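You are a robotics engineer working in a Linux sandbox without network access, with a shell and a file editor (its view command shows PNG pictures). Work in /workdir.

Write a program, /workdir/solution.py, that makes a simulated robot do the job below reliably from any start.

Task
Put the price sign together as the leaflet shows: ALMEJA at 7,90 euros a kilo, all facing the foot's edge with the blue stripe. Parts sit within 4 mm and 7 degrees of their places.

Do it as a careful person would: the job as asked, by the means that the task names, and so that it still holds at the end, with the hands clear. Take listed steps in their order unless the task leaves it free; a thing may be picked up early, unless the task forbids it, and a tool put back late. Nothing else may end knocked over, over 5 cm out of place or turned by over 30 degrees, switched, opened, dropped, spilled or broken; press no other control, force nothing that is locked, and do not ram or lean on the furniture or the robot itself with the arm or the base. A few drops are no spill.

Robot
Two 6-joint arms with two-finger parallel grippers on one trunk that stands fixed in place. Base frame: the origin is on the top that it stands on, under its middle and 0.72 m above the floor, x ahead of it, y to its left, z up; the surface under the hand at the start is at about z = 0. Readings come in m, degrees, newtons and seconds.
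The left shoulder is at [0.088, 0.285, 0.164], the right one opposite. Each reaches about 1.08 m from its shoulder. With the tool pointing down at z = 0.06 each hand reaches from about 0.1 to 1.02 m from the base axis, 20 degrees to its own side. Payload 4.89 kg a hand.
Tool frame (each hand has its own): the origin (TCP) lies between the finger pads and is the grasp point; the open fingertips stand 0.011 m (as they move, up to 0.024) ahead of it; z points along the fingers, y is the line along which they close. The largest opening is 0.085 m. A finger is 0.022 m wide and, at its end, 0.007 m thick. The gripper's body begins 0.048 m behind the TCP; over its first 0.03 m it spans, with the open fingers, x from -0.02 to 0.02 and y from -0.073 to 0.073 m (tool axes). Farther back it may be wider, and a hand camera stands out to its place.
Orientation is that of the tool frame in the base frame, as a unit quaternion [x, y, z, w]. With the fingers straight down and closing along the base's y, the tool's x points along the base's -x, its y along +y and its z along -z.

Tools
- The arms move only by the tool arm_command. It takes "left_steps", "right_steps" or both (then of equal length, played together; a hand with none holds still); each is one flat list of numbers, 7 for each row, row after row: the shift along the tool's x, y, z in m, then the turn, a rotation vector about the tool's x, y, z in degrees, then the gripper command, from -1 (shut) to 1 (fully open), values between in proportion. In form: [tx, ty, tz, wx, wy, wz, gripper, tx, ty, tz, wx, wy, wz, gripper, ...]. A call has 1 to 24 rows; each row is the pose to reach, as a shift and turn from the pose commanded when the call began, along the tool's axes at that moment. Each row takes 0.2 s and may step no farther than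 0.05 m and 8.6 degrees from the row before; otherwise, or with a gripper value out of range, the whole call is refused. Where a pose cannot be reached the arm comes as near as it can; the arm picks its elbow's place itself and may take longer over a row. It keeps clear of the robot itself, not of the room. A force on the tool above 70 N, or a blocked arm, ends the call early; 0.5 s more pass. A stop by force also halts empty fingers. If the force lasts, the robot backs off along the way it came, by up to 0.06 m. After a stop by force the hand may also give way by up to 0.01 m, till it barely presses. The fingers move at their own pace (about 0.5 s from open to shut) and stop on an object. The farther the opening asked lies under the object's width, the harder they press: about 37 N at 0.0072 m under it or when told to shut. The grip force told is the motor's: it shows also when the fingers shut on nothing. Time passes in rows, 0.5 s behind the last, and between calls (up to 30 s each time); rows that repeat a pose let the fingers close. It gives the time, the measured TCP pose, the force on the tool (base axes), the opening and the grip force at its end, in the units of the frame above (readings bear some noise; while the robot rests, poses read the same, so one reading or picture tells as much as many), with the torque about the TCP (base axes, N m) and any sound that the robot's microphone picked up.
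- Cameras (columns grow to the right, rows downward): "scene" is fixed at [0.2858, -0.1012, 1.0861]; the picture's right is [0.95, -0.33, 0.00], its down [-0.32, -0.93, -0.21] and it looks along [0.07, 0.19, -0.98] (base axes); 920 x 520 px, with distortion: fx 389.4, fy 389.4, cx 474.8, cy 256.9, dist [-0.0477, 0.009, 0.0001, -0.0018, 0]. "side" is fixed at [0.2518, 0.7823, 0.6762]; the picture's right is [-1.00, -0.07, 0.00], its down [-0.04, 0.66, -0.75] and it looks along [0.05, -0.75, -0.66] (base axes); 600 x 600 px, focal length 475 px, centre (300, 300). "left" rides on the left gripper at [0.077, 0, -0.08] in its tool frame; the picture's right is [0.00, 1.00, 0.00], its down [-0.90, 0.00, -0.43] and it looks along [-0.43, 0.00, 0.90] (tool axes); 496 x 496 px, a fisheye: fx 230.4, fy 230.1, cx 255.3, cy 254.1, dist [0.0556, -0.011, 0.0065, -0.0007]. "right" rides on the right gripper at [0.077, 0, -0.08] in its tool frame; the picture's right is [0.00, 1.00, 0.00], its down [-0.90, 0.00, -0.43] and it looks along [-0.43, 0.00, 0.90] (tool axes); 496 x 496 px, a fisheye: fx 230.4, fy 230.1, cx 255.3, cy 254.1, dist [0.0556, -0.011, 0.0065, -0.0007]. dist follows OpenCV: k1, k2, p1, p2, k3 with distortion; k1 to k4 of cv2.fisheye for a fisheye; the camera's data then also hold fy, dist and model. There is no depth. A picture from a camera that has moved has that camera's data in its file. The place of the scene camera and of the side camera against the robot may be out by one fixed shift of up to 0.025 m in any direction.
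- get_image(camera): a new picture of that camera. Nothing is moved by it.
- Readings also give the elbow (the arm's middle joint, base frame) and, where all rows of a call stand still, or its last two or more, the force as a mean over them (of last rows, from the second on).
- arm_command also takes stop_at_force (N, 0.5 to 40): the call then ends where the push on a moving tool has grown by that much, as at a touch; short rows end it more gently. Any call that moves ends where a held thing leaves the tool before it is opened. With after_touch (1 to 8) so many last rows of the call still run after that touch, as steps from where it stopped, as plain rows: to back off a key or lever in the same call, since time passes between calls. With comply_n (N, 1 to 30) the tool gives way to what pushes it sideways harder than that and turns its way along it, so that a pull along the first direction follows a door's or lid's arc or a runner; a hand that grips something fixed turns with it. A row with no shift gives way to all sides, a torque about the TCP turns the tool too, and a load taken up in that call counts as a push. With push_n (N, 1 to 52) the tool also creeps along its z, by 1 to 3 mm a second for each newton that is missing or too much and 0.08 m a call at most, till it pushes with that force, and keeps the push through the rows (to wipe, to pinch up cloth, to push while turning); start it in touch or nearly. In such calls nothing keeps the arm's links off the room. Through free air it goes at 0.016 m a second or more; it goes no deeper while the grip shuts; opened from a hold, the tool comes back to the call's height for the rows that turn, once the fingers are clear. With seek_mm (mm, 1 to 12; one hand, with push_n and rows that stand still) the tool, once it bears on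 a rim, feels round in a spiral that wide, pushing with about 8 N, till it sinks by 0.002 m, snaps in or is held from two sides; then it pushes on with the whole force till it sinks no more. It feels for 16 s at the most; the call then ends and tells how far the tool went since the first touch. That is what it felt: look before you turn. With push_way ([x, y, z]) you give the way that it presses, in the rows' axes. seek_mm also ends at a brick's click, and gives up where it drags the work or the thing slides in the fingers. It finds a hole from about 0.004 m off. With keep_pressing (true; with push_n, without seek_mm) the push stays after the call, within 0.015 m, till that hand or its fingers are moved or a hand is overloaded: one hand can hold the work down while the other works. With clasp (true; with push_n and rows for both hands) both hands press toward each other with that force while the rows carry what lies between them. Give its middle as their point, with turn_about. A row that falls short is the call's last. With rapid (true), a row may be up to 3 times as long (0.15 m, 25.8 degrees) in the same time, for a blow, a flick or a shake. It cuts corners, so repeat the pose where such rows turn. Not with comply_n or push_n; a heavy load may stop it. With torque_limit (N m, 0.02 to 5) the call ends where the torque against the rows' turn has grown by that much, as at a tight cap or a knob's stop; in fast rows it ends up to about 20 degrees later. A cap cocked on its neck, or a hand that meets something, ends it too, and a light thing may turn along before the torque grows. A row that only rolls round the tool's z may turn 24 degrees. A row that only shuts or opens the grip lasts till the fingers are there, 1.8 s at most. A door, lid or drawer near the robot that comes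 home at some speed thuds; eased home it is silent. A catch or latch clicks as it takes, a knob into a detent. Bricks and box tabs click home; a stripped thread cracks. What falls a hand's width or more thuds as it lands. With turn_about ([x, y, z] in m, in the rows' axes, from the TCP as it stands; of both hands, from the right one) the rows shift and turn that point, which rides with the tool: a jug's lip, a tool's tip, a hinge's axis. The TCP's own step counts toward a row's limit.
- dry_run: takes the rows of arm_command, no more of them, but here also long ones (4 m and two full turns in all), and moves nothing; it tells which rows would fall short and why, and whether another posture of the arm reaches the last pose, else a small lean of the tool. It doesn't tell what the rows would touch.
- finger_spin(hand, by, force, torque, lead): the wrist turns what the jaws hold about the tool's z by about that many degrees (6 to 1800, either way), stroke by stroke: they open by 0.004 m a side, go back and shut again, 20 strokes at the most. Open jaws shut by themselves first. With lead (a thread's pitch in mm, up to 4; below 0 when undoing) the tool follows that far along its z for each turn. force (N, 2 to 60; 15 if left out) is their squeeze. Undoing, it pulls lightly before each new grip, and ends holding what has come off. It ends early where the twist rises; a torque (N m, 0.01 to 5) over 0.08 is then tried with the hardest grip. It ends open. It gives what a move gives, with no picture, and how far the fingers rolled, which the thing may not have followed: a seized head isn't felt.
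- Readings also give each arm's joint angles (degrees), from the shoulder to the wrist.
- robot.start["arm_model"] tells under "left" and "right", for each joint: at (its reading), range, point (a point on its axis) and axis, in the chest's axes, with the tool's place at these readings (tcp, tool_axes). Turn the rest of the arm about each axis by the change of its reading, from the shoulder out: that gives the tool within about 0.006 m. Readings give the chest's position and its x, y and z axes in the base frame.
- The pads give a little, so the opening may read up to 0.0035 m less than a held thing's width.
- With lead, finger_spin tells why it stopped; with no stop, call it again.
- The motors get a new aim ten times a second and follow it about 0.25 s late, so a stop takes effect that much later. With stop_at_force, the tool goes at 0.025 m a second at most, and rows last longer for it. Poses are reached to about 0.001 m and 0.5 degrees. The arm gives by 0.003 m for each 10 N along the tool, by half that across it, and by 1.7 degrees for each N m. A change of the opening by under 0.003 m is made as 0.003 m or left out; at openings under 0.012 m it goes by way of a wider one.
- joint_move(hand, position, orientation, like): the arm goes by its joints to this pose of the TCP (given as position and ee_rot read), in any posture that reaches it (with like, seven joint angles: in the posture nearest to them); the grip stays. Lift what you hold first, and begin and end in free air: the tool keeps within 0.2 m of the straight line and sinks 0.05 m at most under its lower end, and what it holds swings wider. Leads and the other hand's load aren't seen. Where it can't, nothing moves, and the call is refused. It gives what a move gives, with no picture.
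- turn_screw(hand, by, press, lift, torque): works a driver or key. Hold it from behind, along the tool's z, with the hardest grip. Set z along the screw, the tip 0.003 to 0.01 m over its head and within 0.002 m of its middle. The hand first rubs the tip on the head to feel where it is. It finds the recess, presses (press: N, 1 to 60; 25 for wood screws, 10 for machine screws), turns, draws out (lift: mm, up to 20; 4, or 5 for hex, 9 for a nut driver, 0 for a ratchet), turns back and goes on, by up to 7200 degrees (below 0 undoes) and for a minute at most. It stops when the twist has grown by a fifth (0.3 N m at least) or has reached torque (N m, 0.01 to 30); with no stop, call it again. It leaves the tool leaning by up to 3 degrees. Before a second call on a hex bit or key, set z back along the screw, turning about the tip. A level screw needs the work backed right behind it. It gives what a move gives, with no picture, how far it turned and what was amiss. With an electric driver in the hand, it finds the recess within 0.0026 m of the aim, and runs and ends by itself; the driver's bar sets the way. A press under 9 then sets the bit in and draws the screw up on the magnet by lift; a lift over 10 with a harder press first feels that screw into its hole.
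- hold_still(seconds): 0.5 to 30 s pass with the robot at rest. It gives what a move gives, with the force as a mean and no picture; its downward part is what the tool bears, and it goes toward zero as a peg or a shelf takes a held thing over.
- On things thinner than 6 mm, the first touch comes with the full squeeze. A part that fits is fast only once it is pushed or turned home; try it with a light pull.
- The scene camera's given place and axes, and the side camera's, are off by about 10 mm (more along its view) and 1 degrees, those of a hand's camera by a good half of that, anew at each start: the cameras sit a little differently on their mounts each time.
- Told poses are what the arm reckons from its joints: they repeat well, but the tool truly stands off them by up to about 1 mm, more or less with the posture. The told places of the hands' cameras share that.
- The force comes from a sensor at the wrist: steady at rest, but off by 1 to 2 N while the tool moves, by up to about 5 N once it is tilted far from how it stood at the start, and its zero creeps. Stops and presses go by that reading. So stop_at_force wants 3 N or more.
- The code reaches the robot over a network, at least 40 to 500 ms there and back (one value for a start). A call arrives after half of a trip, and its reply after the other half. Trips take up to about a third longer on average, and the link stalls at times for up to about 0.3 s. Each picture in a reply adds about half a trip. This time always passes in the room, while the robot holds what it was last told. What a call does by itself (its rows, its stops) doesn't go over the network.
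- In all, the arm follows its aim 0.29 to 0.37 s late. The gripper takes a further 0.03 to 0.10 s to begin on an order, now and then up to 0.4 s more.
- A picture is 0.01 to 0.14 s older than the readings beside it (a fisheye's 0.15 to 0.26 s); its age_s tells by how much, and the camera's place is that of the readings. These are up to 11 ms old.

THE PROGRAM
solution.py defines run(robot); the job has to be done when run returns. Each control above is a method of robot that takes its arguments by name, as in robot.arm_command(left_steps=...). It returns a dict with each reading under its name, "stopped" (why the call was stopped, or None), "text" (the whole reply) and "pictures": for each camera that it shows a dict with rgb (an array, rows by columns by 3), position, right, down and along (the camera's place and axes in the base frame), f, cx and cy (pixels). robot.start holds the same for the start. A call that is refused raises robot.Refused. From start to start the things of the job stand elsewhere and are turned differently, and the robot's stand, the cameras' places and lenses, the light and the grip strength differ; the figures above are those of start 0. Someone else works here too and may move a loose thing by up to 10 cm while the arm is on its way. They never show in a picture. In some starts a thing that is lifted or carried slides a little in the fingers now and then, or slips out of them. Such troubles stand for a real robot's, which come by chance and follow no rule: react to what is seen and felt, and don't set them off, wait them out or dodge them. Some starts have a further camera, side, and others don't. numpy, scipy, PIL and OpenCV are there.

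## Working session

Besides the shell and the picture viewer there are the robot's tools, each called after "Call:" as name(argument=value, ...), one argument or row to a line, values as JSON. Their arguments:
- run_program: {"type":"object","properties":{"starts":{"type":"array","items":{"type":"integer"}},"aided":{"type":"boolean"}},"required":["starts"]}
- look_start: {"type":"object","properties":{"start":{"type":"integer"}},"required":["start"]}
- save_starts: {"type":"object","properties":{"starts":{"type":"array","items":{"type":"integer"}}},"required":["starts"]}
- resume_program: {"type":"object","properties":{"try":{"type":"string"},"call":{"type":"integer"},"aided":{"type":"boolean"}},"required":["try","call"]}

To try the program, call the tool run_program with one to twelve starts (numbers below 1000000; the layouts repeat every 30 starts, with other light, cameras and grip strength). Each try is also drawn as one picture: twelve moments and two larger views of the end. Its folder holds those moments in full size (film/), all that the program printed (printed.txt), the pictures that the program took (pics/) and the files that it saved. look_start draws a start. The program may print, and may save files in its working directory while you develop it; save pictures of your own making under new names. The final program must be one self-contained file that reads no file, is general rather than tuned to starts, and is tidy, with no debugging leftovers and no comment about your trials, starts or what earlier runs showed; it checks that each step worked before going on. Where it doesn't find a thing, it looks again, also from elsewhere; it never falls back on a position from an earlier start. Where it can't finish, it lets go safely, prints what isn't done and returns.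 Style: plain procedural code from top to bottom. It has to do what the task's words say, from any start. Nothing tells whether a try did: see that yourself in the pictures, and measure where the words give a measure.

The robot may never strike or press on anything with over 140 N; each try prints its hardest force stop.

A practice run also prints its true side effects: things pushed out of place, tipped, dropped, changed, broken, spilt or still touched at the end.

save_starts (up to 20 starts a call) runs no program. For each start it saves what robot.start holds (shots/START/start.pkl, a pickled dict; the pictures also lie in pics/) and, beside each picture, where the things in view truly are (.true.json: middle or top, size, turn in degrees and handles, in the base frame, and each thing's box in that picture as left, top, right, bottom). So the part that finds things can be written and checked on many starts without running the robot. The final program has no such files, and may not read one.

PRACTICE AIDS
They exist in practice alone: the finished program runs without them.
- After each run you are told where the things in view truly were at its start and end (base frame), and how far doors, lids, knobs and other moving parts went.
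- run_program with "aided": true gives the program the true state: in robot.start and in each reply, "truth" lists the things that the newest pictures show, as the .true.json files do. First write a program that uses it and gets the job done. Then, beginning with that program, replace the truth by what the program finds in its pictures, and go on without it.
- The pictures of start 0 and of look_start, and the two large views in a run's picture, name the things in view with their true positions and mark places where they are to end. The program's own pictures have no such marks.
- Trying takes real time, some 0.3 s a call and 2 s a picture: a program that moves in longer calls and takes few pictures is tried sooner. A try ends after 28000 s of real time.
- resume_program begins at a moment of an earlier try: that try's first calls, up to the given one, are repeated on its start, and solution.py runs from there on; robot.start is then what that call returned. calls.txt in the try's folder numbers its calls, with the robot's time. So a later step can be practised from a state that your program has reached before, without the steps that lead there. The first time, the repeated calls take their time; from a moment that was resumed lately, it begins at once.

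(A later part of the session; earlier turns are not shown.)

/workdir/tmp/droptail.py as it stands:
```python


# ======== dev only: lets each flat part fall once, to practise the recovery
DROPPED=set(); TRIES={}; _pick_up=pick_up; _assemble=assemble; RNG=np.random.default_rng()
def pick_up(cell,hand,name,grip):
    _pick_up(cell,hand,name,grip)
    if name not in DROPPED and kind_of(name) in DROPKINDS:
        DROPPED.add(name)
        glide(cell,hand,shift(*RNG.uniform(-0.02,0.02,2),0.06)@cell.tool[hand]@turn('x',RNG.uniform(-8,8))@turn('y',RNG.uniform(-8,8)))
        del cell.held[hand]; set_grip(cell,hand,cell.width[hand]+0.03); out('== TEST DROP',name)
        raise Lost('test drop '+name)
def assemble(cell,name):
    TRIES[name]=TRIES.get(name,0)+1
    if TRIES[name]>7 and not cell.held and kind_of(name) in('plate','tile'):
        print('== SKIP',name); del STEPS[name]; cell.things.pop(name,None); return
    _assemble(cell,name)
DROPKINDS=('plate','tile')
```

```bash
cd /workdir; ls; ls runs | tail -20; cat build.sh buildd.sh; wc -l src/*
```

```text
all_truth.txt
bak
build.sh
buildd.sh
dev.py
ed.py
fake.py
fitdev.py
kin0.py
lib_cam.py
m1.py
m2.py
m3.py
m4.py
mv.py
pics
runs
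s1.py
s10.py
s11.py
s12.py
s13.py
s14.py
s2.py
s20.py
s21.py
s22.py
s23.py
s24.py
s25.py
s26.py
s27.py
s28.py
s29.py
s3.py
s30.py
s31.py
s32.py
s33.py
s34.py
s35.py
s36.py
s37.py
s38.py
s39.py
s4.py
s40.py
s41.py
s42.py
s43.py
s44.py
s45.py
s46.py
s47.py
s48.py
s5.py
s6.py
s7.py
s8.py
s9.py
sheet.py
shots
solution.py
src
start0
t1.py
t2.py
t3.py
tmp
014_start14
014_start15
014_start9
015_start12
016_start11
016_start15
016_start16
016_start17
017_start18
017_start21
017_start22
017_start23
017_start24
017_start26
018_start1
018_start22
018_start26
018_start27
018_start28
018_start29
cd /workdir; cat src/*.py tmp/devtail.py > solution.py; python -c "import solution"
cd /workdir; cat src/*.py tmp/devtail.py tmp/droptail.py > solution.py; python -c "import solution"
  163 src/a_shapes.py
  130 src/b_arm.py
  241 src/c_move.py
  218 src/d_see.py
  178 src/e_find.py
   35 src/f_view.py
  185 src/g_plan.py
  260 src/h_survey.py
  355 src/i_do.py
 1765 total
```

```bash
cd /workdir; cat src/a_shapes.py src/b_arm.py src/c_move.py
```

```text
"""Puts the price sign together: stem into the foot, holder onto the stem, the ALMEJA plate into
the holder's slot, and the tiles 7, 9, 0 and euro/kg into its pockets.

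Every thing is modelled as a set of boxes, and is found by fitting the edges of that model to the
pictures of the two hand cameras. A part is picked with a grip that also suits its place, or else
handed over in the air. The free hand watches each insertion. A pose is a 4 x 4 matrix.
"""
import itertools
from types import SimpleNamespace

import cv2
import numpy as np
from scipy.linalg import block_diag, eigh
from scipy.spatial.transform import Rotation

HANDS = ("left", "right")
OTHER = {"left": "right", "right": "left"}
UP = np.array([0.0, 0.0, 1.0])
inv = np.linalg.inv
norm = np.linalg.norm


# ---------------------------------------------------------------- poses

def pose(position=(0, 0, 0), axes=np.eye(3)):
    T = np.eye(4)
    T[:3, :3], T[:3, 3] = axes, position
    return T


def shift(x=0.0, y=0.0, z=0.0):
    return pose((x, y, z))


def turn(axis, degrees):
    return pose(axes=Rotation.from_euler(axis, degrees, degrees=True).as_matrix())


def from_twist(twist):
    """The pose for a shift (m) and a rotation vector (rad)."""
    return pose(twist[:3], Rotation.from_rotvec(twist[3:]).as_matrix())


def to_twist(T):
    return np.r_[T[:3, 3], Rotation.from_matrix(T[:3, :3]).as_rotvec()]


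def apply(T, points):
    return points @ T[:3, :3].T + T[:3, 3]


def apart(A, B):
    """How far two poses differ, in m and in degrees."""
    twist = to_twist(inv(A) @ B)
    return norm(twist[:3]), np.degrees(norm(twist[3:]))


def close_to(A, B, distance, degrees):
    return bool(np.all(np.less(apart(A, B), (distance, degrees))))


def unit(v):
    return v / np.maximum(norm(v, axis=-1, keepdims=True), 1e-12)


def squared_to(T, direction, pivot):
    """A pose, turned about the pivot so that the nearest of its axes lies along this direction."""
    cosines = direction @ T[:3, :3]
    k = np.abs(cosines).argmax()
    turning = Rotation.align_vectors([direction], [np.sign(cosines[k]) * T[:3, k]])[0].as_matrix()
    return pose(pivot, turning) @ pose(-pivot) @ T


def grid(*axes):
    return np.array(list(itertools.product(*axes)), float)


# ---------------------------------------------------------------- the things
# A thing's frame: the origin under its middle, x along it, z up, its front toward -y.

def box(length, depth, z0, z1, x=0.0, y=0.0):
    """A box given in mm, as its lowest and its highest corner in m."""
    return np.array([[x - length / 2, y - depth / 2, z0], [x + length / 2, y + depth / 2, z1]]) / 1000


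def sleeve(length, depth, wall, z0, z1, x=0.0, y=0.0):
    """The four walls round a hole of this length and depth."""
    return ([box(length + 2 * wall, wall, z0, z1, x, y + s * (depth + wall) / 2) for s in (-1, 1)]
            + [box(wall, depth, z0, z1, x + s * (length + wall) / 2, y) for s in (-1, 1)])


POCKETS_X = (-67.5, -22.5, 22.5, 67.5)
TILE_SLEEVES = grid((-37, 37), (-85, 0, 85))
PLATE_SLEEVES = grid((0,), (10, 95))
STRIPE = box(160, 14, 12.4, 12.5, y=-46.5)
STRIPE_LINE = grid(np.linspace(-0.07, 0.07, 15), [-0.0465], [0.0125])

# The shapes as they look.
SHAPES = {
    "foot": [box(169.6, 114.4, 0, 11.8)] + sleeve(27, 15, 2.7, 11.8, 40.3, y=7.3),
    "stem": [box(24, 12, 0, 105)],
    "holder": ([box(182, 48, 24, 29.6), box(174.6, 12.8, 29.6, 73.6, y=16.7)]
               + sleeve(27.2, 15, 2.6, 0, 24, y=7.3) + sleeve(153.4, 9.2, 1.6, 29.6, 41.4, y=-17)
               + [wall for x in POCKETS_X for wall in sleeve(33.6, 9.4, 1.7, 73.6, 86, x, 16.7)]),
    "plate": [box(170, 6, 11.5, 46), box(150, 6, 0, 11.5)],
    "tile": [box(41, 6, 13, 65), box(30, 6, 0, 13)],
    "tile block": ([box(140, 220, 0, 12)]
                   + [wall for x, y in TILE_SLEEVES for wall in sleeve(33.6, 9.4, 1.7, 12, 22, x, y)]),
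    "plate block": ([box(200, 250, 0, 10), box(21, 10, 10, 40, y=-85)]
                    + [wall for x, y in PLATE_SLEEVES for wall in sleeve(153.4, 8.4, 1.6, 10, 20, x, y)]),
    "leaflet": [box(420, 2, 0, 297)],
}

# The shapes to keep clear of, with their holes filled.
BULKS = dict(SHAPES, **{
    "foot": [box(170, 115, 0, 12), box(32.4, 20.4, 12, 40.3, y=7.3)],
    "holder": SHAPES["holder"][:2] + [box(32.4, 20.2, 0, 24, y=7.3), box(156.6, 12.4, 29.6, 41.4, y=-17),
                                      box(172, 12.8, 73.6, 86, y=16.7)],
    "tile block": [box(140, 220, 0, 12)] + [box(37, 13, 12, 22, x, y) for x, y in TILE_SLEEVES],
    "plate block": SHAPES["plate block"][:2] + [box(157, 12, 10, 20, x, y) for x, y in PLATE_SLEEVES],
    "leaflet": [box(430, 170, -10, 305, y=80)],
})

# The steps of the leaflet: the part, what takes it, its pose there, and how deep it goes in (m).
STEPS = {
    "stem": ("foot", shift(0, 0.0073, 0.012), 0.028),
    "holder": ("stem", shift(0, -0.0073, 0.081), 0.024),
    "ALMEJA plate": ("holder", shift(0, -0.017, 0.030), 0.012),
    **{f"{glyph} tile": ("holder", shift(x / 1000, 0.0167, 0.074), 0.012)
       for glyph, x in zip(("7", "9", "0", "kg"), POCKETS_X)},
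}


def kind_of(name):
    return name if name in SHAPES else name.split()[-1]


BOUNDS = {kind: (np.min(boxes, axis=(0, 1)), np.max(boxes, axis=(0, 1))) for kind, boxes in SHAPES.items()}


def middle_of(name):
    return sum(BOUNDS[kind_of(name)]) / 2


def extent_of(name):
    low, high = BOUNDS[kind_of(name)]
    return high - low


def about_middle(name, T):
    """A move that is given about a thing's middle, in the thing's frame."""
    return pose(middle_of(name)) @ T @ pose(-middle_of(name))


def box_distance(boxes, points):
    """The signed distance of each point from the nearest box."""
    best = np.full(points.shape[:-1], np.inf)
    for low, high in boxes:
        out = np.abs(points - (low + high) / 2) - (high - low) / 2
        x, y, z = out[..., 0], out[..., 1], out[..., 2]
        outside = np.sqrt(np.maximum(x, 0) ** 2 + np.maximum(y, 0) ** 2 + np.maximum(z, 0) ** 2)
        best = np.minimum(best, outside + np.minimum(np.maximum(np.maximum(x, y), z), 0))
    return best


# ---------------------------------------------------------------- the robot
# The left arm is the mirror image of the right one. Bodies are sets of balls: rows of x, y, z, radius.

MIRROR = {"left": np.diag([1.0, -1, 1, 1]), "right": np.eye(4)}
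SHOULDER = np.array([0.06, -0.42, 0.164])
UPPER_ARM, FOREARM, WRIST_OFFSET, WRIST_LINK, TOOL_LENGTH = 0.425, 0.392, 0.134, 0.100, 0.242
JOINT_LOW = np.radians([-120, -85, 12, -55, 22, -168])
JOINT_HIGH = np.radians([120, 100, 158, 262, 158, 168])
FULL_OPENING = 0.085
CAMERA_ON_TOOL = pose((0.077, 0, -0.08), np.array([[0, 1, 0], [-0.9023, 0, -0.431], [-0.431, 0, 0.9023]]).T)
TOOL_DOWN = turn("y", 180)


def arm_frames(q):
    """Of the right arm: the sideways direction, the elbow, the three wrist points and the tool's pose."""
    ahead, side = np.array([np.cos(q[0]), np.sin(q[0]), 0]), np.array([-np.sin(q[0]), np.cos(q[0]), 0])
    upper, fore, wrist = (np.sin(a) * ahead + np.cos(a) * UP for a in (q[1], q[1] + q[2], q[1] + q[2] - q[3]))
    link = np.cross(side, wrist)
    elbow = SHOULDER + UPPER_ARM * upper
    first = elbow + FOREARM * fore
    second = first + WRIST_OFFSET * side
    third = second + WRIST_LINK * link
    z = np.cos(q[4]) * side - np.sin(q[4]) * wrist
    x = -np.cos(q[5]) * link - np.sin(q[5]) * np.cross(z, link)
    return side, elbow, first, second, third, pose(third + TOOL_LENGTH * z, np.c_[x, np.cross(z, x), z])


def tool_at(hand, q):
    return MIRROR[hand] @ arm_frames(q)[-1] @ MIRROR[hand]


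def joints_for(hand, tool):
    """The joint angles that give this tool pose, or None if it is out of reach."""
    T = MIRROR[hand] @ tool @ MIRROR[hand]
    x, z = T[:3, 0], T[:3, 2]
    third = T[:3, 3] - TOOL_LENGTH * z - SHOULDER
    radius = np.hypot(third[0], third[1])
    if radius < WRIST_OFFSET + 0.03:
        return None
    swing = np.arctan2(third[1], third[0]) - np.arcsin(WRIST_OFFSET / radius)
    ahead, side = np.array([np.cos(swing), np.sin(swing), 0]), np.array([-np.sin(swing), np.cos(swing), 0])
    pitch = np.arctan2(-z @ ahead, -z[2])
    link = np.cos(pitch) * ahead - np.sin(pitch) * UP
    first = third - WRIST_LINK * link
    out, high = first @ ahead, first[2]
    bend = np.arccos(np.clip((out ** 2 + high ** 2 - UPPER_ARM ** 2 - FOREARM ** 2) / (2 * UPPER_ARM * FOREARM), -1, 1))
    lift = np.arctan2(out, high) - np.arctan2(FOREARM * np.sin(bend), UPPER_ARM + FOREARM * np.cos(bend))
    q = np.array([swing, lift, bend, lift + bend - pitch, np.arccos(np.clip(z @ side, -1, 1)),
                  np.arctan2(np.cross(x, link) @ z, -link @ x)])
    return q if np.all((q > JOINT_LOW) & (q < JOINT_HIGH)) else None


def strain(q):
    """A cost for a posture that is near a joint's limit, or has the wrist over on the other arm's side."""
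    margins = np.minimum(q - JOINT_LOW, JOINT_HIGH - q)
    return np.maximum(0.3 - margins, 0).sum() + 2 * max(arm_frames(q)[4][1], 0)


def rod(start, end, radius, count):
    return np.c_[np.linspace(start, end, count), np.full(count, radius)]


def moved(T, balls):
    return np.c_[apply(T, balls[:, :3]), balls[:, 3]]


def arm_balls(hand, q):
    """The arm from its shoulder to its flange."""
    side, elbow, first, second, third, tool = arm_frames(q)
    link, z = (third - second) / WRIST_LINK, tool[:3, 2]
    return moved(MIRROR[hand], np.vstack([
        rod(SHOULDER + 0.05 * side, SHOULDER + 0.165 * side, 0.078, 5),
        rod(SHOULDER + 0.138 * side, elbow + 0.138 * side, 0.068, 11),
        rod(elbow - 0.005 * side, elbow + 0.165 * side, 0.072, 5),
        rod(elbow + 0.007 * side, first + 0.007 * side, 0.047, 11),
        rod(first - 0.02 * side, second, 0.047, 6),
        rod(second - 0.03 * link, third, 0.047, 5),
        rod(third - 0.03 * z, third + 0.085 * z, 0.045, 5)]))


SHOULDER_END, UPPER_ARM_END, FOREARM_END, ARM_END = 6, 16, 32, 48      # rows of arm_balls
BASE_BALLS = {hand: moved(MIRROR[hand], np.vstack([rod(SHOULDER * [1, 1, 0], SHOULDER * [1, 1, 0.3], 0.078, 2),
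                                                   rod(SHOULDER * [1, 1, 0.6], SHOULDER * [1, 1, 1.15], 0.066, 3)]))
              for hand in HANDS}
MAST_BALLS = np.vstack([rod((0, 0, 0), (0.005, 0, 0.1), 0.056, 4), rod((-0.02, 0, 0.14), (-0.12, 0, 0.9), 0.05, 16)])


def fingertip(opening):
    """How far the fingertips stand ahead of the TCP at this opening."""
    return np.sqrt(0.057 ** 2 - (opening / 2 - 0.0052) ** 2) - 0.0323


def gripper_balls(opening):
    """The gripper with its camera, in the tool's frame. The pads come first and the body last."""
    y, tip = opening / 2, fingertip(opening)
    spread = opening / FULL_OPENING
    knuckle = (0.055 + 0.010 * spread ** 0.7, -0.060 - 0.025 * spread)
    pad = np.c_[grid(np.linspace(-0.008, 0.008, 4), [y + 0.0035], tip - np.linspace(0.003, 0.034, 6)), np.full(24, 0.0035)]
    finger = np.vstack([rod((x, y + 0.007, tip - 0.012), (x, y + 0.007, tip - 0.036), 0.0065, 4) for x in (-0.003, 0.003)]
                       + [rod((x, y + 0.010, tip - 0.046), (x, 0.014, -0.075), 0.009, 5) for x in (-0.0105, 0.0105)]
                       + [rod((x, y + 0.023, tip - 0.049), (x, *knuckle), 0.010, 5) for x in (-0.006, 0.006)])
    body = np.vstack([rod((0, -0.008, -0.068), (0, 0.008, -0.068), 0.021, 2),
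                      rod((0, -0.028, -0.085), (0, 0.028, -0.085), 0.022, 3),
                      rod((0, 0, -0.118), (0, 0, -0.16), 0.041, 3),
                      rod((-0.042, 0, -0.096), (-0.042, 0, -0.108), 0.023, 2),
                      rod((0.045, 0, -0.115), (0.065, 0, -0.104), 0.012, 2),
                      [[0.083, 0, -0.094, 0.024]]])
    return np.vstack([pad, pad * [1, -1, 1, 1], finger, finger * [1, -1, 1, 1], body])


PAD_BALLS, BODY_BALLS = 48, 13


def part_balls(name):
    """Balls that fill a part, in its own frame."""
    balls = []
    for low, high in BULKS[kind_of(name)]:
        radius = np.min(high - low) / 2
        points = grid(*(np.unique(np.linspace(a + radius, b - radius, int((b - a) / 0.014) + 2).round(5))
                        for a, b in zip(low, high)))
        balls.append(np.c_[points, np.full(len(points), radius)])
    return np.vstack(balls)


def ball_gaps(a, b):
    """The gap from each of the balls a (..., 4) to the nearest of the balls b (n, 4)."""
    squared = (a[..., :3] ** 2).sum(-1)[..., None] + (b[:, :3] ** 2).sum(-1) - 2 * a[..., :3] @ b[:, :3].T
    return (np.sqrt(np.maximum(squared, 0)) - b[:, 3]).min(-1) - a[..., 3]


# ---------------------------------------------------------------- moving
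# The cell holds what is known: the robot's readings, where the things are, and what each hand holds.

class Trouble(Exception):
    """A step did not work as planned."""


class Lost(Trouble):
    """A thing is not where it was thought to be."""


def new_cell(robot):
    cell = SimpleNamespace(
        robot=robot, tool={}, joints={}, width={},      # the readings of each hand
        grip=dict.fromkeys(HANDS, FULL_OPENING),        # the opening asked of each hand
        mount=dict.fromkeys(HANDS, np.eye(4)),          # how each camera sits off its told place
        table_tint={},                                  # how the table last looked to each camera
        held={}, held_width={},                         # a hand's part with its pose in the tool's frame; its width
        things={},                                      # the pose of each thing
        seated={"foot"},                                # parts in their places
        faced=set(), read=set(),                        # parts whose front is known; tiles whose figure was read
        strays=set(),                                   # plates and tiles that were found outside their sleeves
        overview=[], calibrated=False,
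        failures=0, doubts=[],                          # since the last step was done; the things not seen in their poses
        random=np.random.default_rng(0))
    take_readings(cell, robot.start)
    return cell


def take_readings(cell, reply):
    for hand in HANDS:
        cell.tool[hand] = pose(reply[f"{hand}_position"], Rotation.from_quat(reply[f"{hand}_ee_rot"]).as_matrix())
        cell.joints[hand] = np.radians(np.delete(reply[f"{hand}_joint angles"], 2))
        cell.width[hand] = max(reply[f"{hand}_gripper_width"], 0.0)
    for hand, (name, in_tool) in cell.held.items():
        cell.things[name] = cell.tool[hand] @ in_tool
    return reply


def play(cell, hand, path, **options):
    """Takes the tool through these poses, a row each, for as long as it keeps up. Tells whether a call was stopped."""
    while path and close_to(cell.tool[hand], path[0], 0.049, 8.5):
        rows = []
        for T in path[:24]:
            twist = to_twist(inv(cell.tool[hand]) @ T)
            rows += [*twist[:3], *np.degrees(twist[3:]), 2 * cell.grip[hand] / FULL_OPENING - 1]
        reply = take_readings(cell, cell.robot.arm_command(**{f"{hand}_steps": [float(v) for v in rows]}, **options))
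        for holder, (name, _) in list(cell.held.items()):
            if cell.width[holder] < cell.held_width[holder] - 0.004:
                del cell.held[holder]
                raise Lost(f"the {name} slipped out of the {holder} hand")
        if reply["stopped"]:
            return True
        path = path[24:]
    return False


def line(start, end, fractions):
    twist = to_twist(inv(start) @ end)
    return [start @ from_twist(twist * fraction) for fraction in fractions]


def eased(rows):
    """Fractions of a way that starts and ends softly, and at its fastest would take so many rows."""
    count = max(2, int(np.ceil(rows * np.pi / 2)))
    return (1 - np.cos(np.pi * np.arange(1, count + 1) / count)) / 2


def glide(cell, hand, goal, step=0.02):
    """A straight move through free air."""
    distance, angle = apart(cell.tool[hand], goal)
    if play(cell, hand, line(cell.tool[hand], goal, eased(max(distance / step, angle / 5))) + [goal]):
        raise Lost(f"the {hand} hand was stopped on its way")


def feel(cell, hand, goal, step, force):
    """A slow straight move that ends at a touch. Returns how far short of the goal it ended."""
    count = int(apart(cell.tool[hand], goal)[0] / step) + 1
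    play(cell, hand, line(cell.tool[hand], goal, np.arange(1, count + 1) / count), stop_at_force=force)
    return apart(cell.tool[hand], goal)[0]


def set_grip(cell, hand, opening):
    cell.grip[hand] = min(opening, FULL_OPENING)
    play(cell, hand, [cell.tool[hand]] * 3)


def thing_gaps(things, balls):
    """The gap from each ball to the table or the nearest of these things. Wide gaps count as 5 cm."""
    gaps = np.minimum(balls[..., 2] - balls[..., 3], 0.05)
    for name, T in things.items():
        boxes, points = BULKS[kind_of(name)], apply(inv(T), balls[..., :3])
        near = box_distance([(np.min(boxes, axis=(0, 1)), np.max(boxes, axis=(0, 1)))], points) - balls[..., 3] < gaps
        if near.any():
            gaps[near] = np.minimum(gaps[near], box_distance(boxes, points[near]) - balls[near][:, 3])
    return gaps


def hand_balls(cell, hand):
    """The gripper and what it holds, in the tool's frame."""
    balls = gripper_balls(cell.width[hand])
    if hand in cell.held:
        name, in_tool = cell.held[hand]
        balls = np.vstack([balls, moved(in_tool, part_balls(name))])
    return balls


def body_balls(hand, q, carried):
    return np.vstack([arm_balls(hand, q), moved(tool_at(hand, q), carried)])


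def without(things, *names):
    return {name: T for name, T in things.items() if name not in names}


def arm_gaps(hand, configurations, carried, things, other_arm):
    """For each configuration, each ball's gap to the things, the table and the rest of the robot."""
    balls = np.array([body_balls(hand, q, carried) for q in configurations])
    gaps = np.minimum(thing_gaps(things, balls), ball_gaps(balls, np.vstack([MAST_BALLS, BASE_BALLS[OTHER[hand]], other_arm])))
    for row, own in zip(gaps, balls):
        near_end = np.vstack([own[:UPPER_ARM_END], BASE_BALLS[hand]])
        row[FOREARM_END:] = np.minimum(row[FOREARM_END:], ball_gaps(own[FOREARM_END:], near_end))
        row[ARM_END:] = np.minimum(row[ARM_END:], ball_gaps(own[ARM_END:], own[UPPER_ARM_END:FOREARM_END]))
    # The shoulder's balls are oversized, since the robot keeps its other hand that far off.
    gaps[:, :SHOULDER_END] += 0.033
    return gaps


def in_hands(cell):
    return [name for name, _ in cell.held.values()]


def resting(cell):
    return without(cell.things, *in_hands(cell))


def gaps_now(cell, hand, configurations):
    """Each ball's gap in these configurations, as things stand."""
    other = OTHER[hand]
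    return arm_gaps(hand, configurations, hand_balls(cell, hand), resting(cell),
                    body_balls(other, cell.joints[other], hand_balls(cell, other)))


def rows_between(hand, start, end):
    """How many rows it takes at full pace to go from one configuration straight to another."""
    tools = [tool_at(hand, q) for q in np.linspace(start, end, 9)]
    return 8 * max(max(distance / 0.042, angle / 7.5) for distance, angle in map(apart, tools, tools[1:]))


PARKS = [np.radians([swing, -10, 100, 90, 90, 0]) for swing in (-20, -55, -90)]
PARK_OVER_TABLE = np.radians([5, -15, 112, 97, 90, 0])


def over_table(points):
    return np.all((points[..., 0] < 0.62) & (np.abs(points[..., 1]) < 0.46))


def find_route(cell, hand, goal, margin):
    """The corners of a free way in joint space from here to the goal configuration, or None."""
    start = cell.joints[hand]
    needed = np.minimum(margin, gaps_now(cell, hand, [start, goal]).min(0) - 0.002)

    def free(a, b):
        way = np.linspace(a, b, 4 + 2 * int(rows_between(hand, a, b)))
        return all(np.all(gaps_now(cell, hand, way[k::4]) > needed) for k in (2, 0, 1, 3))

    def raised(q, height):
        T = tool_at(hand, q)
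        higher = joints_for(hand, shift(z=height - T[2, 3]) @ T) if T[2, 3] < height - 0.01 else None
        return [] if higher is None else [higher]

    near = apart(tool_at(hand, start), tool_at(hand, goal))[0] < 0.1
    for height in [0] * int(near) + [0.2, 0.28, 0.36]:
        corners = [start, *raised(start, height), *raised(goal, height), goal]
        if all(map(free, corners, corners[1:])):
            return corners

    # Grow a tree of ways from either end, till both reach the same configuration.
    vias = [via for q in (start, goal) for height in (0.2, 0.3, 0.4) for via in raised(q, height)] + PARKS
    vias += [centre + cell.random.normal(0, spread, 6) for spread in np.linspace(0.15, 0.7, 50)
             for centre in (start, goal, (start + goal) / 2)]
    trees = [[start]], [[goal]]
    for via in np.clip(vias, JOINT_LOW + 0.02, JOINT_HIGH - 0.02):
        place = tool_at(hand, via)[:3, 3]
        allowed = place[0] > 0.05 and place[2] < 0.65 and (hand not in cell.held or over_table(place))
        if allowed and np.all(gaps_now(cell, hand, [via]) > needed):
            ways = []
            for tree in trees:
                nearest = sorted(tree, key=lambda way: norm(way[-1] - via) + 0.4 * len(way))[:2]
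                ways += itertools.islice((way + [via] for way in nearest if free(way[-1], via)), 1)
                tree += [way for way in ways[-1:] if way[0] is tree[0][0]]
            if len(ways) == 2:
                return ways[0] + ways[1][-2::-1]
    return None


def try_travel(cell, hand, goal, margin=0.02):
    """Takes the tool to this pose, round whatever is in the way. Tells whether it got there."""
    q = joints_for(hand, goal)
    if q is not None and np.abs(q - cell.joints[hand]).max() < 0.004:
        return True
    corners = None if q is None else find_route(cell, hand, q, margin)
    if corners is None:
        return False
    path = [tool_at(hand, a + (b - a) * fraction) for a, b in zip(corners, corners[1:])
            for fraction in eased(rows_between(hand, a, b))]
    if play(cell, hand, path + path[-1:] * 2):
        raise Lost(f"the {hand} hand was stopped on its way")
    return close_to(cell.tool[hand], goal, 0.006, 3)


def parking(cell, hand):
    return tool_at(hand, PARK_OVER_TABLE if hand in cell.held else PARKS[0])


def travel(cell, hand, goal):
    """Takes the tool to this pose. If need be the other arm gets out of the way, and the way is a narrow one."""
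    other = OTHER[hand]
    for aside in [] if other in cell.held else PARKS[::2]:
        if try_travel(cell, hand, goal):
            return
        try_travel(cell, other, tool_at(other, aside))
    if not try_travel(cell, hand, goal) and not try_travel(cell, hand, goal, 0.007):
        raise Lost(f"there is no free way for the {hand} hand")


def park(cell, hand):
    travel(cell, hand, parking(cell, hand))


def go_to(cell, hand, goal, then=()):
    """Travels to a pose, with the other arm out of the way there and at the poses that are to follow."""
    other, carried = OTHER[hand], hand_balls(cell, hand)
    configurations = [q for q in (joints_for(hand, T) for T in [goal, *then]) if q is not None]
    needed = np.vstack([body_balls(hand, q, carried) for q in configurations + [cell.joints[hand]]])
    place = max([cell.joints[other]] + PARKS,
                key=lambda q: min(ball_gaps(needed, body_balls(other, q, hand_balls(cell, other))).min(), 0.03))
    travel(cell, other, tool_at(other, place))
    travel(cell, hand, goal)
```

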